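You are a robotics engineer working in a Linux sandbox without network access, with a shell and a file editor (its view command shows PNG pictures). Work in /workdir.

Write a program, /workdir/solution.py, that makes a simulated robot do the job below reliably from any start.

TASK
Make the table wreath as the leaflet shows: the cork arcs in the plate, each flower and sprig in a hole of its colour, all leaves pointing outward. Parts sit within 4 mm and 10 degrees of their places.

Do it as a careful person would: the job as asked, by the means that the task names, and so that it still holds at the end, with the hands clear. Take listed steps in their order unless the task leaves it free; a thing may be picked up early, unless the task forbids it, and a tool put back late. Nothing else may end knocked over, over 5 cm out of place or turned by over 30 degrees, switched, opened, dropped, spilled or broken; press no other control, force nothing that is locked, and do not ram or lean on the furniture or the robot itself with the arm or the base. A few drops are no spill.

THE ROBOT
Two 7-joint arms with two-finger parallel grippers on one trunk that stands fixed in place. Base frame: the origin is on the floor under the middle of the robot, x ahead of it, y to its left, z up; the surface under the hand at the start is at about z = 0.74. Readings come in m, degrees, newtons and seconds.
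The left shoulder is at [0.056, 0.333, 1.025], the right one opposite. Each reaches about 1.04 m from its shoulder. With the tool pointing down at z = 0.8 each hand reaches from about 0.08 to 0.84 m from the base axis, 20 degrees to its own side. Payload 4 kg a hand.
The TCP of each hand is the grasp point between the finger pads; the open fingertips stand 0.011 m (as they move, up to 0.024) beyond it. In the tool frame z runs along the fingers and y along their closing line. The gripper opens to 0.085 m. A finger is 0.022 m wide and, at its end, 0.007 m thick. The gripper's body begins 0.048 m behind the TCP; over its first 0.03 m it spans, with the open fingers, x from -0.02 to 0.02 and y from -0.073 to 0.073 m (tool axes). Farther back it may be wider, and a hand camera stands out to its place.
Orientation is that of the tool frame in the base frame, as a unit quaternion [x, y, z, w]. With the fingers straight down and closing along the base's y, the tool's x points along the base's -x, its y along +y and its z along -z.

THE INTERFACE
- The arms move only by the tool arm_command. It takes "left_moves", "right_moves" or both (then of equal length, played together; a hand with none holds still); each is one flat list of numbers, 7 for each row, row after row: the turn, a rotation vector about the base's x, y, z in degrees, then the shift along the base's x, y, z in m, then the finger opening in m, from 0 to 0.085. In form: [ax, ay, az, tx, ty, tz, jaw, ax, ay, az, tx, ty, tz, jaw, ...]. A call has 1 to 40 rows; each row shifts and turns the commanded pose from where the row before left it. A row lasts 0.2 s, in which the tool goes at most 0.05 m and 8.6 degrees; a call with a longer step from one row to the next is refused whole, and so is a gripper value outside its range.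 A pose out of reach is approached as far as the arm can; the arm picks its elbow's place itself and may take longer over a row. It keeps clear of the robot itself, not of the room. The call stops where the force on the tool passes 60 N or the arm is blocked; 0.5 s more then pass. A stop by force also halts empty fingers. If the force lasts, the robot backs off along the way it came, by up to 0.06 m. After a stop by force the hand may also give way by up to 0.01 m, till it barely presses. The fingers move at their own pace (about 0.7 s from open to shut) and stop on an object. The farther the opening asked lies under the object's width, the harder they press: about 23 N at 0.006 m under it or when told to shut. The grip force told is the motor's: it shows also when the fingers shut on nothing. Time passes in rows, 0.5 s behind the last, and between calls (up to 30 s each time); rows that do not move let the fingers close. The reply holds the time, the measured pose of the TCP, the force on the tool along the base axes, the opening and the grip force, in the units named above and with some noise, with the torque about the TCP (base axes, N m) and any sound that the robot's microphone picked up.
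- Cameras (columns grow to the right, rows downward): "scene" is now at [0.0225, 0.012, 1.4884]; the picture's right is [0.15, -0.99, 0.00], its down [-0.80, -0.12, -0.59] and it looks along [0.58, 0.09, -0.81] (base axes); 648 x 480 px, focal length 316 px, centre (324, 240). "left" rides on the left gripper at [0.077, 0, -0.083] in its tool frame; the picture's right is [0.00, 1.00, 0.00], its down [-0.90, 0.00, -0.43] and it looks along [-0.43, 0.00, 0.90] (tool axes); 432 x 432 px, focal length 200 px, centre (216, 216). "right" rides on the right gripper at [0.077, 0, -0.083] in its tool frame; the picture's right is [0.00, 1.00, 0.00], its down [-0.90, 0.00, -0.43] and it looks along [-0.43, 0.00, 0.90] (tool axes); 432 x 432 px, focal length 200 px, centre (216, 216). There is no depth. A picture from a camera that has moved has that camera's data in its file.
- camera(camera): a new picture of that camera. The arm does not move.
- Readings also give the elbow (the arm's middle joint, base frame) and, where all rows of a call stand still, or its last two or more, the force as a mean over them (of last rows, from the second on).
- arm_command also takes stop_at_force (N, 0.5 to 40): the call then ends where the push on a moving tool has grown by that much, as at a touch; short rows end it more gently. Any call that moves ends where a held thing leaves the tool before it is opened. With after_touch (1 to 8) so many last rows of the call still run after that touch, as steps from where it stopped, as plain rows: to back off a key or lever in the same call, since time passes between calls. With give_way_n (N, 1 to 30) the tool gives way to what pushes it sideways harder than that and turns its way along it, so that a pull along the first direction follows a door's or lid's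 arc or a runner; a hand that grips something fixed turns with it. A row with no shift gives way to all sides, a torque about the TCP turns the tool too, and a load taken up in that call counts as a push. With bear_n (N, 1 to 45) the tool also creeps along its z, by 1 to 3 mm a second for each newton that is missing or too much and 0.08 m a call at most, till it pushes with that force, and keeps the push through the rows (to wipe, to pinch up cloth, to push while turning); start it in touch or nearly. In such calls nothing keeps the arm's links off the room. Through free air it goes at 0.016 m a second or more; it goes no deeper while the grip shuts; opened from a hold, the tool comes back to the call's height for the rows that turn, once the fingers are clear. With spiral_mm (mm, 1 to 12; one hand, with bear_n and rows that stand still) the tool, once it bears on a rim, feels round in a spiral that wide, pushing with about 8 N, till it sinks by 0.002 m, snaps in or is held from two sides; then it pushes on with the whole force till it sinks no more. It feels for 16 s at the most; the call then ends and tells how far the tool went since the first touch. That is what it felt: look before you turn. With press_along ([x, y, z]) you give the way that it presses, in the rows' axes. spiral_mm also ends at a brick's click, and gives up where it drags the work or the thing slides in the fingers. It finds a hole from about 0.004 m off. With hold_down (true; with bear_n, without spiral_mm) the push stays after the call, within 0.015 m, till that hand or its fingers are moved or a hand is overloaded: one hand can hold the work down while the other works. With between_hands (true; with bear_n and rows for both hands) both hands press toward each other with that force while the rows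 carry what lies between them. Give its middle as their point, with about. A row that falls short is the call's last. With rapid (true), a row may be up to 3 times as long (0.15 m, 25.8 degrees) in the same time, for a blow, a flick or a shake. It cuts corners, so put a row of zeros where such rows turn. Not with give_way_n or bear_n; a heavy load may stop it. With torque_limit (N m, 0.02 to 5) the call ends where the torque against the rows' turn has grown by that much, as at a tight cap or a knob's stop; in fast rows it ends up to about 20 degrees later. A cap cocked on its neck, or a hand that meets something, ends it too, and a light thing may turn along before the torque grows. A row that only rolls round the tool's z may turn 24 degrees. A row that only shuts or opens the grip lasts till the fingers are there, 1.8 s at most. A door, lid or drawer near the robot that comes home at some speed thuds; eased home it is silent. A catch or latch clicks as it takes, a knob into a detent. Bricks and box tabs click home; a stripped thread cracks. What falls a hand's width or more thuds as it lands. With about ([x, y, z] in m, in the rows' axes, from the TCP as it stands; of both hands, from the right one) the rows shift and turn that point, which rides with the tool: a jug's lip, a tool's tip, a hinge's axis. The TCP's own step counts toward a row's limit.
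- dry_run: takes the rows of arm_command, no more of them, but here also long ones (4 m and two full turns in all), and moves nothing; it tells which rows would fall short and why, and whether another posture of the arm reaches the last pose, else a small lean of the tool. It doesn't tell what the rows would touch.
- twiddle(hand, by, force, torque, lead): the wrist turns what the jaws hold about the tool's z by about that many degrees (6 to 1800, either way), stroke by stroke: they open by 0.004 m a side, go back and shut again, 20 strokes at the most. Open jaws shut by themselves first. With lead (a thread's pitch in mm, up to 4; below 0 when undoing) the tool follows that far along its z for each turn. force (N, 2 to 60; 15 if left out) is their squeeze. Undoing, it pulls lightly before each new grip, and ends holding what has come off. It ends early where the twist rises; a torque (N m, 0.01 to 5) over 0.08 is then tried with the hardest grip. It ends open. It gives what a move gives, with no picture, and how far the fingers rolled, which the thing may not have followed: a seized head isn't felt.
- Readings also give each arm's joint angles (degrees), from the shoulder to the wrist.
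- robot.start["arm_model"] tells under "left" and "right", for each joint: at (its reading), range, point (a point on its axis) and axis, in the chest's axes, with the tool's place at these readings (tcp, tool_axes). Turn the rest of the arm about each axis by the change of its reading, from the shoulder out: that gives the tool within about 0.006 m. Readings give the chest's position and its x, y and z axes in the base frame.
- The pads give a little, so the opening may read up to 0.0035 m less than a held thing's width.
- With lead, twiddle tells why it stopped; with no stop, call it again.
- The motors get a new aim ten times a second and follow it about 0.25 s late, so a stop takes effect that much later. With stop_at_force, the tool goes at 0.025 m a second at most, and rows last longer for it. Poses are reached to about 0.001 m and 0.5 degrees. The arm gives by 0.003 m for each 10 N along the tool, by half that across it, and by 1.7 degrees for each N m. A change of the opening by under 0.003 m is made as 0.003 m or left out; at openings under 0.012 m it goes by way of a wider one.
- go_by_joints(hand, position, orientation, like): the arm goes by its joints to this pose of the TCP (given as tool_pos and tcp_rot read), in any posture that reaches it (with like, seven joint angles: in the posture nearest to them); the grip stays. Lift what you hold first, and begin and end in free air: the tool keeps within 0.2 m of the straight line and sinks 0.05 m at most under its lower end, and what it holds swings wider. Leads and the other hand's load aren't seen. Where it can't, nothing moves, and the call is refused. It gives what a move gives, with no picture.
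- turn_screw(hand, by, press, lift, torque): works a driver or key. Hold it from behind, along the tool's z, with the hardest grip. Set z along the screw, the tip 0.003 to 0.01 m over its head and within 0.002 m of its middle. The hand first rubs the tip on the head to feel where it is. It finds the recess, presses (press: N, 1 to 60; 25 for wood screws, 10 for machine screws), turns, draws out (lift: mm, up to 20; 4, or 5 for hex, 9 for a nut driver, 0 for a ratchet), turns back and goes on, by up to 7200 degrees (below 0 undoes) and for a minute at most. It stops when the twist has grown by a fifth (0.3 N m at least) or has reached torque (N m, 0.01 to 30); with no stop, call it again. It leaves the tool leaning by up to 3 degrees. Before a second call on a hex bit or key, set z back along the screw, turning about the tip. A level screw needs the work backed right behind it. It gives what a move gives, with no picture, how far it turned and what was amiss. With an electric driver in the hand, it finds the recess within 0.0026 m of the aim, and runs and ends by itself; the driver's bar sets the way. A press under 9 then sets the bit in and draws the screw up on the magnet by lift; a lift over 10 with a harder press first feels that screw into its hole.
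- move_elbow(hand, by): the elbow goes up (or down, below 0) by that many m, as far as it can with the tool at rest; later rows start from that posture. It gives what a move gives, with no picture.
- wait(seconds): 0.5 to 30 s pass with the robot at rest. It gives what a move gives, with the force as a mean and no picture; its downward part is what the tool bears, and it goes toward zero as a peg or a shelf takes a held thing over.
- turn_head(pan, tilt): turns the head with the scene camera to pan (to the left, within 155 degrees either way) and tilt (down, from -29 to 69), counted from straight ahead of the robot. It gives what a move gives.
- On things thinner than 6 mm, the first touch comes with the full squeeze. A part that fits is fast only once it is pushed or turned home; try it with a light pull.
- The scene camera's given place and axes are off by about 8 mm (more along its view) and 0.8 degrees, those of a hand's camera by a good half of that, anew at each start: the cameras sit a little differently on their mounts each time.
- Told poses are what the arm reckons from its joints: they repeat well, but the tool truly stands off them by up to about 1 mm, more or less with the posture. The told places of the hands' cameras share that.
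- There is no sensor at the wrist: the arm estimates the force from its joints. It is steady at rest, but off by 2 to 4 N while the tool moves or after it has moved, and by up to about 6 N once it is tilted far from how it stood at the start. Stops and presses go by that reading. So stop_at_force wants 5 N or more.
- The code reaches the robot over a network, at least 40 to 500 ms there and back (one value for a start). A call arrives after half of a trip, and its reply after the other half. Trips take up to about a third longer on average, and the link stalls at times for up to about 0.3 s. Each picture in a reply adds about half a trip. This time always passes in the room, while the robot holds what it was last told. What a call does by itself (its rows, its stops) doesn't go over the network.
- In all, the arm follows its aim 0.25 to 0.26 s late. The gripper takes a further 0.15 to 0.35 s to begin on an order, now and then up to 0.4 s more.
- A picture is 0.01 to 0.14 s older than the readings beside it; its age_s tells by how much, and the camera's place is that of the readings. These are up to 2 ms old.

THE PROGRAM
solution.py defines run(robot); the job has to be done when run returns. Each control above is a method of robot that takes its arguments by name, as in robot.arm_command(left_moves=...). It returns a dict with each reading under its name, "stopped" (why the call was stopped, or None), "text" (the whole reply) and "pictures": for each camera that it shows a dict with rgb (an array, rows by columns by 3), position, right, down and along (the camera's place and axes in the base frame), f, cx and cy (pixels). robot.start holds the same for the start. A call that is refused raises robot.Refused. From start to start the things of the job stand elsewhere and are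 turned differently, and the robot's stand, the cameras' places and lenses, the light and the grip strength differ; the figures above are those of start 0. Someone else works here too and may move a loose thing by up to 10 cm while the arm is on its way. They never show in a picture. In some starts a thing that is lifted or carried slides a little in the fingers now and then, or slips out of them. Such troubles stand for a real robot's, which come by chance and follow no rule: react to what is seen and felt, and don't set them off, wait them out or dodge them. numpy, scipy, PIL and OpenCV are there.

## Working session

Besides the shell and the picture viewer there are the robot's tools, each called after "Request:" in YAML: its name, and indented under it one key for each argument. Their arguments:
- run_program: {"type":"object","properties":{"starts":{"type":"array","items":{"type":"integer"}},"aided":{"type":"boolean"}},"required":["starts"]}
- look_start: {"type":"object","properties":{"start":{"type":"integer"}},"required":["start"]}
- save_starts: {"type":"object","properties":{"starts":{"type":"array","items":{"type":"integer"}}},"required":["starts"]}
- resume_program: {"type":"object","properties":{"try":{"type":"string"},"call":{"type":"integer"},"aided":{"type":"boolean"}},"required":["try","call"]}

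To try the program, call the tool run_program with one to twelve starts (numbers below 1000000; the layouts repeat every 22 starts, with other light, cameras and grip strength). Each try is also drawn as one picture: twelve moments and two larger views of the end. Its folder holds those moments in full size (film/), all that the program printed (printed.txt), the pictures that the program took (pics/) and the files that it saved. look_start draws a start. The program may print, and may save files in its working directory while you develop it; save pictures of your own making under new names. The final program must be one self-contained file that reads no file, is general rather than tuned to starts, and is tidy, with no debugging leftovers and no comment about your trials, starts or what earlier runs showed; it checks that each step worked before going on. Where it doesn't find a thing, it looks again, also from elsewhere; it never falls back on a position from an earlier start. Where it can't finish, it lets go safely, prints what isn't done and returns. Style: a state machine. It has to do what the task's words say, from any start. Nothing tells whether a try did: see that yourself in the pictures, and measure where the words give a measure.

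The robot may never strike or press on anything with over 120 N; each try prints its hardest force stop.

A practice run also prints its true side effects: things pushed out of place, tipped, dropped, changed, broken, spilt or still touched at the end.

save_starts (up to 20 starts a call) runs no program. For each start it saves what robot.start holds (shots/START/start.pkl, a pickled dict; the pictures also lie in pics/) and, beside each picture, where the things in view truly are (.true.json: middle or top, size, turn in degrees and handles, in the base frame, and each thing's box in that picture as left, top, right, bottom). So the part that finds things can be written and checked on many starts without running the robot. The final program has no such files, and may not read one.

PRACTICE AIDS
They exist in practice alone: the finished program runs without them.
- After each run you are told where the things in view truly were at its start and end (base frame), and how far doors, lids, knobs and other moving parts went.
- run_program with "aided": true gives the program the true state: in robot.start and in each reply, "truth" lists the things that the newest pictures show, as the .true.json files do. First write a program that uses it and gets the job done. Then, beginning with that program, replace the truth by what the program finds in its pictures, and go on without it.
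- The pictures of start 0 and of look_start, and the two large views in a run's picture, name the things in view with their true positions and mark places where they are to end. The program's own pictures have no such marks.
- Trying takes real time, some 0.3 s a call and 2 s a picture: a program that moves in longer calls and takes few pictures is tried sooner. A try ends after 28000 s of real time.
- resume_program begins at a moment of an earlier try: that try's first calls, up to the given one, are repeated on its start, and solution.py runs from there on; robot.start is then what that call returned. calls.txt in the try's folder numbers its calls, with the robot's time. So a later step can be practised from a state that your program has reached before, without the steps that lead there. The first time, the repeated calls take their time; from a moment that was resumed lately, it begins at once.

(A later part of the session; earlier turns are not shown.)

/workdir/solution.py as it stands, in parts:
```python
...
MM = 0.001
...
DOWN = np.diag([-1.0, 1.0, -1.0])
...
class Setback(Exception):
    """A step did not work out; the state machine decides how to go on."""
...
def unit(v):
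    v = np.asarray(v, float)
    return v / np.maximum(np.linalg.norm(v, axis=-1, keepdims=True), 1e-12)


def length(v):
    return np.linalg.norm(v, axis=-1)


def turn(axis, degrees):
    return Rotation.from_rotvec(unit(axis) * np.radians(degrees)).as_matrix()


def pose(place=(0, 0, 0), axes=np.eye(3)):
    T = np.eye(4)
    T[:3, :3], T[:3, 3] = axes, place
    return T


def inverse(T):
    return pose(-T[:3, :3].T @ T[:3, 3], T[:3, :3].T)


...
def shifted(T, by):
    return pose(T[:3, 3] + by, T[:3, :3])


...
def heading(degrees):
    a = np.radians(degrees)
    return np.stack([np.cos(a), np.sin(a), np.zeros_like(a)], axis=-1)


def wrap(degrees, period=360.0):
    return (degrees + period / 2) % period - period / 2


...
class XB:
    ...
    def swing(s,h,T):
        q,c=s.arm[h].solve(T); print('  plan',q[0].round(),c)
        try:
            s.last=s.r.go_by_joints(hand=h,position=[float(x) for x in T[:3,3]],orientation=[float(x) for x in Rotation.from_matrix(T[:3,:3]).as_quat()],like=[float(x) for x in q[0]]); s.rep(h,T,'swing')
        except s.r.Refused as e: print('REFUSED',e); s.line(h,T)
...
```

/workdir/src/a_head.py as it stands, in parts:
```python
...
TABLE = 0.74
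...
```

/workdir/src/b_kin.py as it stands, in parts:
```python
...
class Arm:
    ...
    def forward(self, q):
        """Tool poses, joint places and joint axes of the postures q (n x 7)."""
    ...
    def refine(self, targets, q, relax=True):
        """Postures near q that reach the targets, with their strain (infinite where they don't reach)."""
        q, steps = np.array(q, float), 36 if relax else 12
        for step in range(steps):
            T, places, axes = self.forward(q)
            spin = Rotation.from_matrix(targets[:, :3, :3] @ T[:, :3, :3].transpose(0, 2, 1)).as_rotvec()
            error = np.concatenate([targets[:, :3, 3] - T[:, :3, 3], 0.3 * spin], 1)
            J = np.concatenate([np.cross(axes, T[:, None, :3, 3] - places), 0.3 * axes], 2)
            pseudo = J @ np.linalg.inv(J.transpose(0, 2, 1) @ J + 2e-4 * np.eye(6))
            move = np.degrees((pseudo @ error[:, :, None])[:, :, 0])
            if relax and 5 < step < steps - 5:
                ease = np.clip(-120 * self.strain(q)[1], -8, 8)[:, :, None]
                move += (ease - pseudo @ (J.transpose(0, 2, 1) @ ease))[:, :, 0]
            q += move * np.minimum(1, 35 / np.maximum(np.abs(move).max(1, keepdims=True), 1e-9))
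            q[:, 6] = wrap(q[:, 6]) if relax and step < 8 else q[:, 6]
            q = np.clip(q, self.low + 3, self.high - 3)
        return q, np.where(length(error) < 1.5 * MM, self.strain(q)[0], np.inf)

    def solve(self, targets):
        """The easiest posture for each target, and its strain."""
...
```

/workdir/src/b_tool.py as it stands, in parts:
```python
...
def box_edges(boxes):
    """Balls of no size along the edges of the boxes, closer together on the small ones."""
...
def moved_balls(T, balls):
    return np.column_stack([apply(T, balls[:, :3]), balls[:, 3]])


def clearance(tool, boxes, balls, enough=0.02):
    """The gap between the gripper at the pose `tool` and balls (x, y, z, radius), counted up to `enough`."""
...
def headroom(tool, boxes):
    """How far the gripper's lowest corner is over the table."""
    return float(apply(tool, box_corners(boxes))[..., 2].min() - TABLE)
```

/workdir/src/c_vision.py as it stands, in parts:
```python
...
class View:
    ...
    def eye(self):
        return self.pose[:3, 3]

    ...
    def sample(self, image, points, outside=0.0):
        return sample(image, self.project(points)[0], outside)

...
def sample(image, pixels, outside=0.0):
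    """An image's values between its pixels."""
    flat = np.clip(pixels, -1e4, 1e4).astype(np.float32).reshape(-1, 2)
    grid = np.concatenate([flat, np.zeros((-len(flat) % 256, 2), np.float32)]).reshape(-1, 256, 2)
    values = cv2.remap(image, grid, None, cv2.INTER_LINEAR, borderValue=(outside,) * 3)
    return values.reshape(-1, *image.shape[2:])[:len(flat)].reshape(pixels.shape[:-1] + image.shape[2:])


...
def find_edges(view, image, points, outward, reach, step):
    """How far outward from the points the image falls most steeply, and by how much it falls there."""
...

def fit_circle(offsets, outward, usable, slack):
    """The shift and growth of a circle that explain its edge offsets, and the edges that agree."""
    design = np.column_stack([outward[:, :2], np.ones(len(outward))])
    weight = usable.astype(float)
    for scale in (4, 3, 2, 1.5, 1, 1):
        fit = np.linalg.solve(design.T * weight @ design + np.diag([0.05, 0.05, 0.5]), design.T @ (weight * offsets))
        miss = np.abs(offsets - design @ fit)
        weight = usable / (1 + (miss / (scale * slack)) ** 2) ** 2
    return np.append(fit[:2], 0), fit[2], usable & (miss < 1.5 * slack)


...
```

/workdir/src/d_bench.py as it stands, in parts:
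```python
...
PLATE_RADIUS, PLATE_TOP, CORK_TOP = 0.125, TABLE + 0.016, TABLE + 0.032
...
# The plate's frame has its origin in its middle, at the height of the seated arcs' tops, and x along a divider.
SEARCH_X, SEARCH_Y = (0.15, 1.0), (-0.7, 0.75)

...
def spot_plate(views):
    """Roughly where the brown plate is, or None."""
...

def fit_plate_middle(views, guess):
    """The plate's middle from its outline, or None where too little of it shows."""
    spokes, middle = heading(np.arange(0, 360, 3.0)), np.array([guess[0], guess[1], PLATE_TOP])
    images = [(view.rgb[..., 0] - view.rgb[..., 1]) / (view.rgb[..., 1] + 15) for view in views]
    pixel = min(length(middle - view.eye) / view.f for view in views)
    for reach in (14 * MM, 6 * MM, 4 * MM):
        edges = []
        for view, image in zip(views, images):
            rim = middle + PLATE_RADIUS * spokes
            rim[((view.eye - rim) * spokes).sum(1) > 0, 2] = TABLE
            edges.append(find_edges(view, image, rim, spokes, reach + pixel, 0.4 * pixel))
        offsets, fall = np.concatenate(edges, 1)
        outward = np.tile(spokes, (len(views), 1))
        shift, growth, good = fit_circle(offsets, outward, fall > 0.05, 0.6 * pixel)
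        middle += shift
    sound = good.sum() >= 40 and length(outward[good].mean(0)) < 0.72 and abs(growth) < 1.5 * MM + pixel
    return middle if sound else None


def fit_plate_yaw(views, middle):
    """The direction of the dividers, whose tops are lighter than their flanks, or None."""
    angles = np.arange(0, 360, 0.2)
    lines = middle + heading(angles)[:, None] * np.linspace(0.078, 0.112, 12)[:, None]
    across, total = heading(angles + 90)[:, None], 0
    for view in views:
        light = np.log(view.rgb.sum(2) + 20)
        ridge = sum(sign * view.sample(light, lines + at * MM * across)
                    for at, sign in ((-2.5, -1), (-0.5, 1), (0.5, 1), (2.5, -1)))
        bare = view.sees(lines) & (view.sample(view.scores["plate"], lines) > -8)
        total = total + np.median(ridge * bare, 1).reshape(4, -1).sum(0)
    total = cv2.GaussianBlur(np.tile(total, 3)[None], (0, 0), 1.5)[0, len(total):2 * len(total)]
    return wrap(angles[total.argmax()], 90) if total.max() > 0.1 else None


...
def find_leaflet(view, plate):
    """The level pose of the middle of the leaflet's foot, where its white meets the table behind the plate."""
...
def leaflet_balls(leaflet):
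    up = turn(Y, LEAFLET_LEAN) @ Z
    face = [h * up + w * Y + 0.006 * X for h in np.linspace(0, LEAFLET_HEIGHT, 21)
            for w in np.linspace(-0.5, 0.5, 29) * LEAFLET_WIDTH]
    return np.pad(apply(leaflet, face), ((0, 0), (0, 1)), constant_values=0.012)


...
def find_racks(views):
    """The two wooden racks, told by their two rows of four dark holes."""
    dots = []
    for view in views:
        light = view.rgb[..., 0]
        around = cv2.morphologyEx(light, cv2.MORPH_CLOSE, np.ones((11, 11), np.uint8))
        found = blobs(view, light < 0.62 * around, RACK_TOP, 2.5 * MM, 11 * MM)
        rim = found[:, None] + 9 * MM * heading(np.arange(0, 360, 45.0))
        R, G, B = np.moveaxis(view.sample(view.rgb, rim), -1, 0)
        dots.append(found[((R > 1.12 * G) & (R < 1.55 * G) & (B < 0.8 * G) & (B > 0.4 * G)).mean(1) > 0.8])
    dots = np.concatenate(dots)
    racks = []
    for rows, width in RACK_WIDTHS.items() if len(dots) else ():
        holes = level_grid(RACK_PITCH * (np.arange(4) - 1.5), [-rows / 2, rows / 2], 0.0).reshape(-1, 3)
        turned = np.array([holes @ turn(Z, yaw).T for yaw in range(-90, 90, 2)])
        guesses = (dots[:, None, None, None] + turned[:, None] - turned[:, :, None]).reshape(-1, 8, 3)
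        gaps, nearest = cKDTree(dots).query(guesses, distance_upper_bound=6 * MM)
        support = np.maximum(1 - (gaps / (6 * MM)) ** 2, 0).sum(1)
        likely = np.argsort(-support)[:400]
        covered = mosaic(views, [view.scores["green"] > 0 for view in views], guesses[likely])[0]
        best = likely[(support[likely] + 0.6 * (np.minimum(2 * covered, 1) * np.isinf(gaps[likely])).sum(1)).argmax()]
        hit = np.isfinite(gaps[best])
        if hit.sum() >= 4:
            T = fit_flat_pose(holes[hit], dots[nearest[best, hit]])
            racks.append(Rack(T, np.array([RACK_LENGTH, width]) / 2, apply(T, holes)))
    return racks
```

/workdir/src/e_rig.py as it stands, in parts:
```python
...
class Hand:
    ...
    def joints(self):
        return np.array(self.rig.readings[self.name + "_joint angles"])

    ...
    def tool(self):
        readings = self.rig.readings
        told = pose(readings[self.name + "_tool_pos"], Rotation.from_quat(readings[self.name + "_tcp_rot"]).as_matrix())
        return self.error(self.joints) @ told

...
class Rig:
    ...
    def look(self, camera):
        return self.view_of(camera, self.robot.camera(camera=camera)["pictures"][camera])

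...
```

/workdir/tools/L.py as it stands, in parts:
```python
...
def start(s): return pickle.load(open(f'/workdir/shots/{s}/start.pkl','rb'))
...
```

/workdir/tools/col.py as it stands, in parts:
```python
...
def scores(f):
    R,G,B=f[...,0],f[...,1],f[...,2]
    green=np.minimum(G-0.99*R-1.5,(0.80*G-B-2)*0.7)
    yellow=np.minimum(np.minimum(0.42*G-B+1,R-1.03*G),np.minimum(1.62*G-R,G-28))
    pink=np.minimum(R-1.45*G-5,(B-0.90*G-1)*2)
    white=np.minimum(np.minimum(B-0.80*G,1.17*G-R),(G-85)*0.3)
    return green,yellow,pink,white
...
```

```bash
cd /workdir && python3 - <<'E'
s=open('/workdir/src/d_bench.py').read()
old=s[s.index("def fit_plate_middle"):s.index("def fit_plate_yaw")]
new='''def fit_plate_middle(views, guess):
    """The plate's middle from its outline, or None where too little of it shows."""
    spokes, middle = heading(np.arange(0, 360, 3.0)), np.array([guess[0], guess[1], PLATE_TOP])
    pixel = min(length(middle - view.eye) / view.f for view in views)
    for reach in (12 * MM, 5 * MM, 3 * MM):
        edges = []
        for view in views:
            slope = ((view.eye - middle) @ spokes.T - PLATE_RADIUS) / (view.eye[2] - PLATE_TOP)
            rim = middle + (PLATE_PROFILE[:, 0] + slope[:, None] * PLATE_PROFILE[:, 1]).max(1)[:, None] * spokes
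            offsets, rise = find_edges(view, -np.log(view.rgb[..., 1] + 25), rim, spokes, reach + pixel, 0.4 * pixel)
            within, beyond = (view.sample(view.scores["plate"], rim + (offsets + k * pixel)[:, None] * spokes)
                              for k in (-3, 3))
            edges.append((offsets, rise * (within > beyond) * (within > -3)))
        offsets, rise = np.concatenate(edges, 1)
        outward = np.tile(spokes, (len(views), 1))
        shift, growth, good = fit_circle(offsets, outward, rise > 0.08, 0.6 * pixel, stiffness=12.0)
        middle += shift
    sound = good.sum() >= 35 and length(outward[good].mean(0)) < 0.8 and abs(growth) < 1.0 * MM + pixel
    return middle if sound else None


'''
s=s.replace(old,new)
s=s.replace("SEARCH_X, SEARCH_Y =","PLATE_PROFILE = np.array([[122.9, 0], [124.7, 2.2], [124.7, 12.8]]) * MM  # radius and depth of the rim's corners\nSEARCH_X, SEARCH_Y =")
s=s.replace("""        turned = np.array([holes @ turn(Z, yaw).T for yaw in range(-90, 90, 2)])
        guesses = (dots[:, None, None, None] + turned[:, None] - turned[:, :, None]).reshape(-1, 8, 3)
""","""        turned = np.array([holes @ turn(Z, yaw).T for yaw in range(-90, 90, 2)])
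        seeds = dots[np.unique(np.round(dots / 0.008), axis=0, return_index=True)[1]]
        guesses = (seeds[:, None, None, None] + turned[:, None] - turned[:, :, None]).reshape(-1, 8, 3)
""")
open('/workdir/src/d_bench.py','w').write(s)
s=open('/workdir/src/c_vision.py').read()
s=s.replace("def fit_circle(offsets, outward, usable, slack):","def fit_circle(offsets, outward, usable, slack, stiffness=0.5):")
s=s.replace("        fit = np.linalg.solve(design.T * weight @ design + np.diag([0.05, 0.05, 0.5]), design.T @ (weight * offsets))\n",
"        normal = design.T * weight @ design + np.diag([0.05, 0.05, stiffness])\n        fit = np.linalg.solve(normal, design.T @ (weight * offsets))\n")
open('/workdir/src/c_vision.py','w').write(s)
s=open('/workdir/src/b_kin.py').read()
s=s.replace("""        return q, np.where(length(error) < 1.5 * MM, self.strain(q)[0], np.inf)""",
"""        sound = (length(error) < 1.5 * MM) & (places[:, 3:, 2].min(1) > TABLE + 0.12)
        return q, np.where(sound, self.strain(q)[0], np.inf)""")
open('/workdir/src/b_kin.py','w').write(s)
E
cat > src/g_travel.py <<'E'

# ---------------------------------------------------------------- moving about over the table

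FLIGHT = 0.078  # the height over the table above which nothing on it stands, bar the leaflet


def camera_pose(target, distance, azimuth, elevation, lift=10.0):
    """The tool pose whose camera sees the target from there, `lift` degrees above the picture's middle."""
    ray = heading(azimuth) * np.cos(np.radians(elevation)) - Z * np.sin(np.radians(elevation))
    right = heading(azimuth + 90.0)
    axes = turn(right, -lift) @ np.stack([right, np.cross(ray, right), ray], 1)
    return pose(target - distance * ray, axes) @ inverse(CAMERA_MOUNT)


class Pilot:
    """Takes the hands from place to place, clear of the things on the table, the leaflet and each other."""

    def __init__(self, bench):
        self.bench = bench
        self.resting = set()

    def hazards(self, hand):
        other = hand.other
        return np.concatenate([self.bench.leaflet, moved_balls(other.tool, np.concatenate(
            [box_edges(other.boxes), other.load]))])

    @staticmethod
    def room(hand, T, hazards):
        """How much room a hand on its way has to spare at the pose T."""
        boxes, load = hand.boxes, moved_balls(T, hand.load)
        spare = min(headroom(T, boxes) - FLIGHT, clearance(T, boxes, hazards, 0.05) - 0.012)
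        if len(load):
            gaps = cKDTree(hazards[:, :3]).query(load[:, :3])[0] - load[:, 3]
            spare = min(spare, (load[:, 2] - load[:, 3]).min() - TABLE - FLIGHT, gaps.min() - 0.025)
        return spare

    def travel(self, hand, q, detours=3):
        self.resting.discard(hand.name)
        hazards = self.hazards(hand)
        way = np.linspace(hand.joints, q, 17)
        tools = hand.arm.forward(way)[0]
        spare = np.array([self.room(hand, T, hazards) for T in tools])
        worst = spare.argmin()
        if spare[worst] > min(0, spare[0], spare[-1]) - 4 * MM:
            return hand.swing(q)
        ways_out = unit([Z, Z - X, Z + hand.side * Y, hand.side * Y, -X])
        aside = np.array([shifted(tools[worst], far * out) for far in (0.04, 0.08, 0.13, 0.2) for out in ways_out])
        for T, via, strain in zip(aside, *hand.arm.refine(aside, np.tile(way[worst], (len(aside), 1)), relax=False)):
            if detours and np.isfinite(strain) and self.room(hand, T, hazards) > 0.02:
                self.travel(hand, via, detours - 1)
                return self.travel(hand, q, detours - 1)
        raise Setback(f"no clear way for the {hand.name} hand")

    def options(self, hand, targets, costs):
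        """The targets that the hand can go to, cheapest first, as (number, posture)."""
        q, strain = hand.arm.solve(targets)
        total = strain + np.abs(q - hand.joints).max(1) / 120 + costs
        hazards = self.hazards(hand)
        return ((k, q[k]) for k in np.argsort(total)
                if np.isfinite(total[k]) and self.room(hand, targets[k], hazards) >= 0)

    def go(self, hand, targets, costs=0.0):
        """Goes to the easiest of the targets and tells which one that was."""
        for k, q in itertools.islice(self.options(hand, np.array(targets), costs), 4):
            try:
                self.travel(hand, q)
                return k
            except Setback as setback:
                print("trying another way:", setback)
        raise Setback(f"the {hand.name} hand can't get there")

    def rest(self, hand):
        """Takes a hand out of the way, to its own side."""
        if hand.name not in self.resting:
            self.go(hand, [pose((0.34, hand.side * 0.5, 1.0), turn(Z, yaw) @ DOWN) for yaw in range(0, 360, 30)])
            self.resting.add(hand.name)

    def look_at(self, hand, target, distance, elevation, azimuth_cost, lift=10.0):
        """A view of the target by the hand's camera, and the azimuth that it was taken along."""
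        choices = [(azimuth, elevation + more, distance * farther,
                    azimuth_cost(azimuth) + abs(more) / 8 + 6 * (farther - 1))
                   for azimuth in range(-180, 180, 20) for more in (0, -14, 14) for farther in (1, 1.25)]
        targets = [camera_pose(target, far, azimuth, high, lift) for azimuth, high, far, _ in choices]
        k = self.go(hand, targets, np.array([choice[3] for choice in choices]))
        return hand.rig.look(hand.name), choices[k][0]

    def look_along(self, hand, target, distance, elevation, azimuth):
        return self.look_at(hand, target, distance, elevation, lambda a: abs(wrap(a - azimuth)) / 12, lift=14.0)[0]

    def look_round(self, hand, target, distance, elevation, count=2):
        """Views of the target from sides that lie well apart."""
        views, taken = [], []
        for _ in range(count):
            view, azimuth = self.look_at(hand, target, distance, elevation,
                                         lambda a: sum(max(0, 95 - abs(wrap(a - b))) / 6 for b in taken))
            views.append(view)
            taken.append(azimuth)
        return views
E
cat > exp/rec.py <<'E'

# ---- dev only
import pickle as _pk, time as _tm
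np.set_printoptions(precision=4,suppress=True,linewidth=170)
class _Rec:
    def __init__(s,r):
        s._r=r; s.Refused=r.Refused; s.start=r.start; s._f=open('calls.pkl','wb'); s.n=0; s.t=0; s._put('start',{},r.start); s.truth=r.start.get('truth'); s.t0=_tm.time()
    def _put(s,name,kw,o):
        if isinstance(o,dict):
            o=dict(o); s.t=o.get('t',s.t)
            if 'pictures' in o: o['pictures']={c:{k:v for k,v in p.items() if k!='rgb'} for c,p in o['pictures'].items()}
        _pk.dump((name,kw,o),s._f); s._f.flush()
    def __getattr__(s,name):
        def call(**kw):
            s.n+=1
            try: o=getattr(s._r,name)(**kw)
            except s.Refused as e: s._put(name,kw,str(e)); print('   [%d] REFUSED'%s.n,name,str(e)[:150]); raise
            s._put(name,kw,o)
            if o.get('stopped') and 'stop_at_force' not in kw: print('   [%d] STOPPED'%s.n,o['stopped'])
            return o
        return call
_run=run; _print=print
def run(robot):
    r=_Rec(robot)
    globals()['print']=lambda *a: _print('[%d t%.0f r%.0f]'%(r.n,r.t,_tm.time()-r.t0),*a,flush=True)
    try: _run(r)
    finally: print('END')
E
cat > exp/e6.py <<'E'
class Bench:
    leaflet=np.zeros((0,4))
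def run(robot):
    rig=Rig(robot); bench=Bench(); pilot=Pilot(bench)
    for hand in rig.hands.values(): pilot.rest(hand)
    scene=rig.look('scene'); g=spot_plate([scene]); lf=find_leaflet(scene,g); print(g,lf[:3,3]); bench.leaflet=leaflet_balls(lf)
    for hand in rig.hands.values():
        for x,y,az,el in ((0.36,0.40,0,70),(0.68,0.42,20,66),(0.70,0.12,-25,60),(0.36,0.10,-80,72),(0.5,0.3,170,68),(0.5,0.26,90,62)):
            pilot.look_along(hand,np.array([x,g[1]+hand.side*y,TABLE]),0.36,el,hand.side*az); print(hand.name,hand.tool[:3,3],hand.joints.round())
        pilot.rest(hand)
E
cat > tools/build.sh <<'E'
#!/bin/bash
# build.sh [experiment|dev]: concatenates the modules (with an experiment's run() or the recorder at the end)
cd /workdir; cat src/[a-y]_*.py > solution.py
if [ "$1" = dev ]; then cat src/z_*.py exp/rec.py >> solution.py; elif [ -n "$1" ]; then cat "$1" exp/rec.py >> solution.py; else cat src/z_*.py >> solution.py; fi
python3 -m py_compile solution.py && wc -l solution.py
E
tools/build.sh exp/e6.py
```

```text
866 solution.py
```

Request:
run_program:
  starts: [0,3,7,16,17,20]
  aided: true

```text
start 0: the program ran to its end; ended at 96 s after 29 calls; force stops 0; side effects: none; picture: runs/009_start0/film.png
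truly, at the start (base frame, m): wreath plate middle [0.475, 0.125, 0.748], turned -90.0 degrees; cork arc middle [0.352, 0.307, 0.752], turned 3.0 degrees; cork arc middle [0.534, 0.328, 0.752], turned 5.0 degrees; cork arc middle [0.367, -0.073, 0.752], turned -1.0 degrees; cork arc middle [0.572, -0.075, 0.752], turned 174.0 degrees; paper rose middle [0.35, 0.57, 0.765], turned -159.0 degrees; paper buttercup middle [0.294, 0.186, 0.765], turned -125.0 degrees; paper buttercup middle [0.666, 0.192, 0.765], turned -14.0 degrees; paper rose middle [0.624, 0.588, 0.765], turned 127.0 degrees; paper buttercup middle [0.673, 0.422, 0.765], turned -81.0 degrees; paper rose middle [0.448, 0.566, 0.765], turned 152.0 degrees; paper rose middle [0.748, 0.498, 0.765], turned -18.0 degrees; paper buttercup middle [0.402, 0.362, 0.758], turned 173.0 degrees; leaf sprig middle [0.307, -0.179, 0.762], turned 43.0 degrees; leaf sprig middle [0.308, 0.058, 0.761], turned 62.0 degrees; leaf sprig middle [0.43, -0.171, 0.768], turned 90.0 degrees
truly, at the end (base frame, m): wreath plate middle [0.475, 0.125, 0.748], turned -90.0 degrees; cork arc middle [0.352, 0.307, 0.752], turned 3.0 degrees; cork arc middle [0.534, 0.328, 0.752], turned 5.0 degrees; cork arc middle [0.367, -0.073, 0.752], turned -1.0 degrees; cork arc middle [0.572, -0.075, 0.752], turned 174.0 degrees; paper rose middle [0.35, 0.57, 0.765], turned -159.0 degrees; paper buttercup middle [0.294, 0.186, 0.765], turned -125.0 degrees; paper buttercup middle [0.666, 0.192, 0.765], turned -14.0 degrees; paper rose middle [0.624, 0.588, 0.765], turned 127.0 degrees; paper buttercup middle [0.673, 0.422, 0.765], turned -81.0 degrees; paper rose middle [0.448, 0.566, 0.765], turned 152.0 degrees; paper rose middle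 [0.748, 0.498, 0.765], turned -18.0 degrees; paper buttercup middle [0.402, 0.362, 0.758], turned 173.0 degrees; leaf sprig middle [0.307, -0.179, 0.762], turned 43.0 degrees; leaf sprig middle [0.308, 0.058, 0.761], turned 62.0 degrees; leaf sprig middle [0.43, -0.171, 0.768], turned 90.0 degrees
[3 t8 r4] [0.47  0.128 0.756] [0.737  0.2174 0.74  ]
[5 t21 r7] left [0.3254 0.528  1.0076] [ -43.    2.   -0.  113.   -7.   59. -134.]
[7 t36 r12] left [0.6295 0.5299 1.0038] [-47.  45. -59.  69.  43.  74. 152.]
[9 t38 r14] left [0.6239 0.2755 0.9968] [-36.  48. -80.  84.  55.  69. 156.]
[11 t53 r18] left [0.3551 0.2535 1.0083] [ -21.    2.  -29.  113.   -6.   64. -106.]
[13 t59 r21] left [0.5441 0.4279 1.0061] [-27.  38. -33.  65.  19.  92.  -3.]
[15 t63 r23] left [0.5124 0.3168 1.    ] [ -8.  30. -32.  83.  30.  82.  51.]
[18 t70 r25] right [ 0.327  -0.2599  1.0076] [ -7.  -6. -24. 120.   3.  59. 141.]
[20 t73 r27] right [ 0.6293 -0.2738  1.004 ] [-12.  35. -38.  74.  31.  69. 132.]
[22 t75 r28] right [ 0.6247 -0.0196  0.9968] [ 11.  41. -40.  68.  35.  63. 149.]
[24 t79 r30] right [0.3477 0.0059 1.0084] [  1.  39. -82.  94.  42.  76. 152.]
[26 t88 r33] right [ 0.5416 -0.157   1.0059] [  6.  41. -30.  60.  17.  94. -12.]
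[28 t92 r35] right [ 0.487  -0.0608  0.9996] [ 21.  40. -40.  68.  36.  92.  41.]
[29 t96 r36] END

start 3: the program ran to its end; ended at 97 s after 29 calls; force stops 0; side effects: none; picture: runs/009_start3/film.png
truly, at the start (base frame, m): wreath plate middle [0.533, -0.09, 0.748], turned 177.0 degrees; cork arc middle [0.383, 0.102, 0.752], turned -6.0 degrees; cork arc middle [0.587, 0.126, 0.752], turned 4.0 degrees; cork arc middle [0.375, -0.27, 0.752], turned -180.0 degrees; cork arc middle [0.565, -0.27, 0.752], turned -180.0 degrees; paper rose middle [0.339, 0.376, 0.765], turned 158.0 degrees; paper buttercup middle [0.289, 0.201, 0.765], turned -36.0 degrees; paper buttercup middle [0.658, 0.293, 0.765], turned 133.0 degrees; paper rose middle [0.417, 0.378, 0.765], turned 127.0 degrees; paper buttercup middle [0.677, 0.223, 0.765], turned -132.0 degrees; paper rose middle [0.536, 0.388, 0.765], turned 84.0 degrees; paper rose middle [0.752, 0.224, 0.765], turned 81.0 degrees; paper buttercup middle [0.59, 0.185, 0.753], turned 61.0 degrees; leaf sprig middle [0.288, -0.357, 0.761], turned -86.0 degrees; leaf sprig middle [0.382, -0.471, 0.768], turned -91.0 degrees; leaf sprig middle [0.263, -0.466, 0.745], turned 162.0 degrees
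truly, at the end (base frame, m): wreath plate middle [0.533, -0.09, 0.748], turned 177.0 degrees; cork arc middle [0.383, 0.102, 0.752], turned -6.0 degrees; cork arc middle [0.587, 0.126, 0.752], turned 4.0 degrees; cork arc middle [0.375, -0.27, 0.752], turned -180.0 degrees; cork arc middle [0.565, -0.27, 0.752], turned -180.0 degrees; paper rose middle [0.339, 0.376, 0.765], turned 158.0 degrees; paper buttercup middle [0.289, 0.201, 0.765], turned -36.0 degrees; paper buttercup middle [0.658, 0.293, 0.765], turned 133.0 degrees; paper rose middle [0.417, 0.378, 0.765], turned 127.0 degrees; paper buttercup middle [0.677, 0.223, 0.765], turned -132.0 degrees; paper rose middle [0.536, 0.388, 0.765], turned 84.0 degrees; paper rose middle [0.752, 0.224, 0.765], turned 81.0 degrees; paper buttercup middle [0.59, 0.185, 0.753], turned 61.0 degrees; leaf sprig middle [0.288, -0.357, 0.761], turned -86.0 degrees; leaf sprig middle [0.382, -0.471, 0.768], turned -91.0 degrees; leaf sprig middle [0.263, -0.466, 0.745], turned 162.0 degrees
[3 t8 r4] [ 0.518 -0.084  0.756] [ 0.6875 -0.0661  0.74  ]
[5 t12 r7] left [0.3273 0.304  1.0072] [ -7.  -8. -14. 122.   2.  58. 151.]
[7 t16 r8] left [0.6302 0.317  1.0042] [-18.  35. -39.  76.  30.  68. 137.]
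[9 t18 r9] left [0.6243 0.0629 0.9968] [  3.  40. -45.  73.  37.  62. 150.]
[11 t21 r11] left [0.3475 0.0385 1.0085] [ -8.  40. -90.  99.  44.  77. 152.]
[13 t30 r15] left [0.5415 0.201  1.0057] [ -0.  40. -33.  64.  19.  93.  -9.]
[15 t34 r17] left [0.5126 0.1052 1.0001] [ 21.  40. -26.  64.  26.  93.  35.]
[18 t50 r22] right [ 0.3254 -0.4841  1.007 ] [ -44.   -2.   -8.  117.   -6.   58. -141.]
[20 t66 r26] right [ 0.63   -0.486   1.0045] [-40.  40. -51.  72.  36.  70. 151.]
[22 t69 r27] right [ 0.6237 -0.2315  0.9968] [-30.  46. -75.  84.  52.  67. 153.]
[24 t84 r32] right [ 0.3557 -0.209   1.0082] [ -14.    4.  -32.  111.   -4.   63. -116.]
[26 t90 r34] right [ 0.5445 -0.3843  1.0062] [-24.  38. -36.  67.  20.  91.  -9.]
[28 t94 r36] right [ 0.5123 -0.2732  0.9998] [ -2.  30. -30.  81.  28.  84.  47.]
[29 t97 r37] END

start 7: the program ran to its end; ended at 94 s after 29 calls; force stops 0; side effects: none; picture: runs/009_start7/film.png
truly, at the start (base frame, m): wreath plate middle [0.555, 0.127, 0.748], turned -88.0 degrees; cork arc middle [0.425, 0.32, 0.752], turned 0.0 degrees; cork arc middle [0.617, 0.327, 0.752], turned -167.0 degrees; cork arc middle [0.402, -0.072, 0.752], turned 178.0 degrees; cork arc middle [0.627, -0.055, 0.752], turned -178.0 degrees; paper buttercup middle [0.384, 0.231, 0.765], turned 68.0 degrees; paper buttercup middle [0.355, 0.398, 0.765], turned -21.0 degrees; paper rose middle [0.414, 0.588, 0.765], turned 176.0 degrees; paper buttercup middle [0.501, 0.548, 0.765], turned -3.0 degrees; paper rose middle [0.621, 0.588, 0.765], turned 138.0 degrees; paper rose middle [0.707, 0.51, 0.765], turned 163.0 degrees; paper buttercup middle [0.81, 0.4, 0.765], turned 82.0 degrees; leaf sprig middle [0.321, -0.32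, 0.761], turned -86.0 degrees; leaf sprig middle [0.766, -0.206, 0.761], turned -105.0 degrees; leaf sprig middle [0.482, -0.176, 0.768], turned 90.0 degrees; leaf sprig middle [0.418, -0.302, 0.761], turned -152.0 degrees
truly, at the end (base frame, m): wreath plate middle [0.555, 0.127, 0.748], turned -88.0 degrees; cork arc middle [0.425, 0.32, 0.752], turned 0.0 degrees; cork arc middle [0.617, 0.327, 0.752], turned -167.0 degrees; cork arc middle [0.402, -0.072, 0.752], turned 178.0 degrees; cork arc middle [0.627, -0.055, 0.752], turned -178.0 degrees; paper rose middle [0.349, 0.55, 0.765], turned -156.0 degrees; paper buttercup middle [0.384, 0.231, 0.765], turned 68.0 degrees; paper buttercup middle [0.355, 0.398, 0.765], turned -21.0 degrees; paper rose middle [0.414, 0.588, 0.765], turned 176.0 degrees; paper buttercup middle [0.501, 0.548, 0.765], turned -3.0 degrees; paper rose middle [0.621, 0.588, 0.765], turned 138.0 degrees; paper rose middle [0.707, 0.51, 0.765], turned 163.0 degrees; paper buttercup middle [0.81, 0.4, 0.765], turned 82.0 degrees; leaf sprig middle [0.321, -0.32, 0.761], turned -86.0 degrees; leaf sprig middle [0.766, -0.206, 0.761], turned -105.0 degrees; leaf sprig middle [0.482, -0.176, 0.768], turned 90.0 degrees
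[3 t9 r4] [0.542 0.124 0.756] [0.7638 0.0725 0.74  ]
[5 t14 r6] left [0.3251 0.5242 1.0075] [ -51.    1.   -9.  114.   -6.   59. -136.]
[7 t30 r12] left [0.63   0.5259 1.0042] [-46.  44. -58.  69.  42.  74. 152.]
[9 t33 r13] left [0.6243 0.2713 0.9973] [-36.  48. -79.  85.  55.  69. 155.]
[11 t48 r17] left [0.3554 0.2489 1.0079] [ -20.    2.  -29.  113.   -6.   63. -107.]
[13 t54 r20] left [0.5445 0.4238 1.0055] [-26.  39. -32.  65.  19.  92.  -4.]
[15 t59 r21] left [0.5126 0.3131 1.    ] [ -8.  29. -32.  83.  29.  82.  51.]
[18 t66 r24] right [ 0.3271 -0.2643  1.007 ] [ -7.  -7. -23. 120.   3.  59. 142.]
[20 t69 r26] right [ 0.6301 -0.278   1.0038] [-13.  35. -38.  74.  31.  69. 132.]
[22 t72 r27] right [ 0.6241 -0.0228  0.9963] [ 11.  40. -39.  68.  34.  63. 150.]
[24 t75 r28] right [0.3469 0.0016 1.008 ] [  0.  39. -83.  94.  42.  76. 152.]
[26 t85 r32] right [ 0.5417 -0.1614  1.0056] [  6.  41. -29.  60.  16.  93. -11.]
[28 t89 r34] right [ 0.487  -0.0652  0.9999] [ 20.  40. -40.  69.  36.  92.  42.]
[29 t94 r35] END

start 16: the program ran to its end; ended at 101 s after 29 calls; force stops 0; side effects: none; picture: runs/009_start16/film.png
truly, at the start (base frame, m): wreath plate middle [0.477, -0.077, 0.748], turned -81.0 degrees; cork arc middle [0.475, 0.12, 0.752], turned 0.0 degrees; cork arc middle [0.711, -0.073, 0.752], turned -62.0 degrees; cork arc middle [0.464, -0.279, 0.752], turned -179.0 degrees; cork arc middle [0.665, -0.276, 0.752], turned 177.0 degrees; paper rose middle [0.396, 0.252, 0.765], turned -114.0 degrees; paper buttercup middle [0.519, 0.187, 0.765], turned -109.0 degrees; paper buttercup middle [0.743, 0.105, 0.765], turned -135.0 degrees; paper rose middle [0.44, 0.371, 0.765], turned 80.0 degrees; paper buttercup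 middle [0.665, 0.396, 0.765], turned 51.0 degrees; paper rose middle [0.522, 0.384, 0.765], turned 85.0 degrees; paper rose middle [0.765, 0.393, 0.765], turned -13.0 degrees; paper buttercup middle [0.826, 0.241, 0.765], turned -69.0 degrees; leaf sprig middle [0.403, -0.366, 0.76], turned 129.0 degrees; leaf sprig middle [0.434, -0.515, 0.761], turned -122.0 degrees; leaf sprig middle [0.532, -0.376, 0.768], turned 90.0 degrees
truly, at the end (base frame, m): wreath plate middle [0.477, -0.077, 0.748], turned -81.0 degrees; cork arc middle [0.475, 0.12, 0.752], turned 0.0 degrees; cork arc middle [0.711, -0.073, 0.752], turned -62.0 degrees; cork arc middle [0.464, -0.279, 0.752], turned -179.0 degrees; cork arc middle [0.665, -0.276, 0.752], turned 177.0 degrees; paper rose middle [0.396, 0.252, 0.765], turned -114.0 degrees; paper buttercup middle [0.519, 0.187, 0.765], turned -109.0 degrees; paper buttercup middle [0.743, 0.105, 0.765], turned -135.0 degrees; paper rose middle [0.44, 0.371, 0.765], turned 80.0 degrees; paper buttercup middle [0.665, 0.396, 0.765], turned 51.0 degrees; paper rose middle [0.522, 0.384, 0.765], turned 85.0 degrees; paper rose middle [0.765, 0.393, 0.765], turned -13.0 degrees; paper buttercup middle [0.826, 0.241, 0.765], turned -69.0 degrees; leaf sprig middle [0.403, -0.366, 0.76], turned 129.0 degrees; leaf sprig middle [0.434, -0.515, 0.761], turned -122.0 degrees; leaf sprig middle [0.532, -0.376, 0.768], turned 90.0 degrees
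[3 t9 r5] [ 0.478 -0.076  0.756] [ 0.8204 -0.0719  0.74  ]
[5 t15 r7] left [0.3907 0.3242 1.0077] [-52.  26. -75. 102.  24.  78. 151.]
[7 t18 r9] left [0.6304 0.3256 1.0041] [-19.  35. -39.  75.  30.  68. 138.]
[9 t21 r11] left [0.6245 0.0727 0.9964] [  0.  40. -48.  74.  38.  62. 150.]
[11 t24 r13] left [0.347  0.0461 1.0082] [-10.  41. -92. 100.  44.  77. 152.]
[13 t34 r17] left [0.5417 0.2083 1.0057] [ -3.  40. -36.  64.  20.  92.  -9.]
[15 t37 r19] left [0.5124 0.1131 1.0004] [ 20.  39. -27.  65.  26.  93.  35.]
[18 t54 r24] right [ 0.3252 -0.476   1.0073] [ -44.   -3.  -10.  118.   -6.   58. -143.]
[20 t70 r29] right [ 0.6292 -0.478   1.004 ] [-39.  39. -49.  72.  35.  70. 151.]
[22 t72 r30] right [ 0.6242 -0.2235  0.9974] [-29.  45. -73.  83.  51.  66. 153.]
[24 t87 r35] right [ 0.3557 -0.2014  1.0088] [ -10.    4.  -29.  111.   -4.   63. -117.]
[26 t94 r37] right [ 0.5446 -0.3765  1.0055] [-24.  39. -37.  67.  21.  91. -11.]
[28 t98 r39] right [ 0.5124 -0.2647  0.9998] [  0.  31. -30.  81.  28.  84.  46.]
[29 t101 r40] END

start 17: the program ran to its end; ended at 106 s after 29 calls; force stops 0; side effects: none; picture: runs/009_start17/film.png
truly, at the start (base frame, m): wreath plate middle [0.623, -0.083, 0.748], turned -89.0 degrees; cork arc middle [0.511, 0.103, 0.752], turned 5.0 degrees; cork arc middle [0.735, 0.125, 0.752], turned -7.0 degrees; cork arc middle [0.437, -0.192, 0.752], turned -86.0 degrees; cork arc middle [0.806, -0.252, 0.752], turned 95.0 degrees; paper rose middle [0.428, 0.306, 0.765], turned -61.0 degrees; paper buttercup middle [0.696, 0.377, 0.765], turned -168.0 degrees; paper buttercup middle [0.858, 0.229, 0.765], turned 140.0 degrees; paper rose middle [0.58, 0.383, 0.765], turned -157.0 degrees; paper buttercup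 middle [0.533, 0.162, 0.765], turned 111.0 degrees; paper rose middle [0.844, 0.317, 0.765], turned 139.0 degrees; paper rose middle [0.463, 0.383, 0.765], turned 148.0 degrees; paper buttercup middle [0.608, 0.185, 0.765], turned 6.0 degrees; leaf sprig middle [0.472, -0.346, 0.756], turned 80.0 degrees; leaf sprig middle [0.433, -0.521, 0.761], turned -78.0 degrees; leaf sprig middle [0.548, -0.294, 0.761], turned -34.0 degrees
truly, at the end (base frame, m): wreath plate middle [0.623, -0.083, 0.748], turned -89.0 degrees; cork arc middle [0.511, 0.103, 0.752], turned 5.0 degrees; cork arc middle [0.735, 0.125, 0.752], turned -7.0 degrees; cork arc middle [0.437, -0.192, 0.752], turned -86.0 degrees; cork arc middle [0.806, -0.252, 0.752], turned 95.0 degrees; paper rose middle [0.428, 0.306, 0.765], turned -61.0 degrees; paper buttercup middle [0.696, 0.377, 0.765], turned -168.0 degrees; paper buttercup middle [0.858, 0.229, 0.765], turned 140.0 degrees; paper rose middle [0.58, 0.383, 0.765], turned -157.0 degrees; paper buttercup middle [0.533, 0.162, 0.765], turned 111.0 degrees; paper rose middle [0.844, 0.317, 0.765], turned 139.0 degrees; paper rose middle [0.463, 0.383, 0.765], turned 148.0 degrees; paper buttercup middle [0.608, 0.185, 0.765], turned 6.0 degrees; leaf sprig middle [0.472, -0.346, 0.756], turned 80.0 degrees; leaf sprig middle [0.433, -0.521, 0.761], turned -78.0 degrees; leaf sprig middle [0.548, -0.294, 0.761], turned -34.0 degrees
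[3 t7 r3] [ 0.622 -0.084  0.756] [ 0.8767 -0.0689  0.74  ]
[5 t12 r5] left [0.3273 0.3041 1.0068] [ -6.  -8. -14. 122.   2.  58. 151.]
[7 t16 r7] left [0.6298 0.3179 1.0043] [-18.  35. -39.  75.  30.  68. 137.]
[9 t19 r9] left [0.6243 0.0643 0.9972] [  2.  40. -45.  73.  37.  62. 150.]
[11 t24 r11] left [0.347  0.038  1.0085] [ -9.  40. -90. 100.  44.  77. 152.]
[13 t34 r14] left [0.5414 0.2011 1.0058] [ -1.  40. -33.  64.  19.  92.  -9.]
[15 t38 r16] left [0.512  0.1043 0.9997] [ 21.  40. -26.  64.  26.  93.  35.]
[18 t56 r21] right [ 0.3253 -0.4843  1.007 ] [ -44.   -2.   -8.  117.   -6.   58. -141.]
[20 t73 r25] right [ 0.6298 -0.4861  1.0044] [-40.  40. -50.  71.  36.  71. 152.]
[22 t76 r27] right [ 0.624  -0.2309  0.9976] [-30.  46. -74.  84.  52.  67. 153.]
[24 t91 r31] right [ 0.3555 -0.2093  1.0082] [ -15.    3.  -33.  112.   -4.   63. -116.]
[26 t98 r34] right [ 0.5443 -0.3833  1.0066] [-24.  39. -37.  67.  20.  92.  -9.]
[28 t103 r37] right [ 0.5124 -0.2736  1.0003] [ -1.  30. -30.  81.  28.  83.  48.]
[29 t106 r38] END

start 20: the program ran to its end; ended at 110 s after 29 calls; force stops 0; side effects: none; picture: runs/009_start20/film.png
truly, at the start (base frame, m): wreath plate middle [0.487, 0.034, 0.748], turned 176.0 degrees; cork arc middle [0.471, 0.225, 0.752], turned 3.0 degrees; cork arc middle [0.665, 0.22, 0.752], turned 0.0 degrees; cork arc middle [0.467, -0.164, 0.752], turned -173.0 degrees; cork arc middle [0.654, -0.158, 0.752], turned 170.0 degrees; paper rose middle [0.462, 0.485, 0.765], turned 159.0 degrees; paper buttercup middle [0.625, 0.464, 0.765], turned -17.0 degrees; paper buttercup middle [0.53, 0.489, 0.765], turned -67.0 degrees; paper rose middle [0.384, 0.402, 0.765], turned -55.0 degrees; paper buttercup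 middle [0.472, 0.282, 0.757], turned 7.0 degrees; paper rose middle [0.608, 0.334, 0.771], turned -90.0 degrees; paper rose middle [0.669, 0.005, 0.765], turned -48.0 degrees; paper buttercup middle [0.685, 0.299, 0.765], turned 139.0 degrees; leaf sprig middle [0.458, -0.413, 0.761], turned -171.0 degrees; leaf sprig middle [0.398, -0.327, 0.759], turned 170.0 degrees; leaf sprig middle [0.532, -0.276, 0.768], turned 90.0 degrees
truly, at the end (base frame, m): wreath plate middle [0.487, 0.034, 0.748], turned 176.0 degrees; cork arc middle [0.471, 0.225, 0.752], turned 3.0 degrees; cork arc middle [0.665, 0.22, 0.752], turned 0.0 degrees; cork arc middle [0.467, -0.164, 0.752], turned -173.0 degrees; cork arc middle [0.654, -0.158, 0.752], turned 170.0 degrees; paper rose middle [0.462, 0.485, 0.765], turned 159.0 degrees; paper buttercup middle [0.625, 0.464, 0.765], turned -17.0 degrees; paper buttercup middle [0.53, 0.489, 0.765], turned -67.0 degrees; paper rose middle [0.384, 0.402, 0.765], turned -55.0 degrees; paper buttercup middle [0.472, 0.282, 0.757], turned 7.0 degrees; paper rose middle [0.608, 0.334, 0.771], turned -90.0 degrees; paper rose middle [0.669, 0.005, 0.765], turned -48.0 degrees; paper buttercup middle [0.685, 0.299, 0.765], turned 139.0 degrees; leaf sprig middle [0.458, -0.413, 0.761], turned -171.0 degrees; leaf sprig middle [0.398, -0.327, 0.759], turned 170.0 degrees; leaf sprig middle [0.532, -0.276, 0.768], turned 90.0 degrees
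[3 t8 r4] [0.49  0.032 0.756] [0.8046 0.0593 0.74  ]
[5 t21 r9] left [0.3249 0.4315 1.0073] [ -40.   -6.  -14.  120.   -6.   58. -150.]
[7 t37 r14] left [0.6296 0.4338 1.0042] [-31.  35. -40.  74.  28.  67. 150.]
[9 t40 r16] left [0.6236 0.1794 0.9967] [-20.  42. -65.  82.  47.  63. 152.]
[11 t55 r21] left [0.3553 0.1574 1.008 ] [  -2.    6.  -30.  109.   -2.   62. -126.]
[13 t62 r25] left [0.5443 0.3317 1.0058] [-18.  38. -36.  67.  19.  91. -15.]
[15 t66 r27] left [0.5123 0.2215 0.9995] [  6.  33. -29.  77.  28.  86.  43.]
[18 t73 r29] right [ 0.3911 -0.3685  1.0074] [-61.  32. -83. 102.  30.  81. 151.]
[20 t76 r31] right [ 0.6294 -0.3697  1.0046] [-24.  34. -39.  76.  29.  67. 143.]
[22 t79 r32] right [ 0.624  -0.1167  0.9967] [ -8.  40. -54.  78.  41.  61. 151.]
[24 t95 r37] right [ 0.3557 -0.0933  1.0083] [   5.   12.  -36.  104.    3.   62. -141.]
[26 t102 r39] right [ 0.5439 -0.268   1.006 ] [-11.  38. -35.  67.  17.  91. -21.]
[28 t106 r41] right [ 0.5128 -0.1576  1.0002] [ 10.  38. -37.  70.  32.  92.  34.]
[29 t110 r42] END
```

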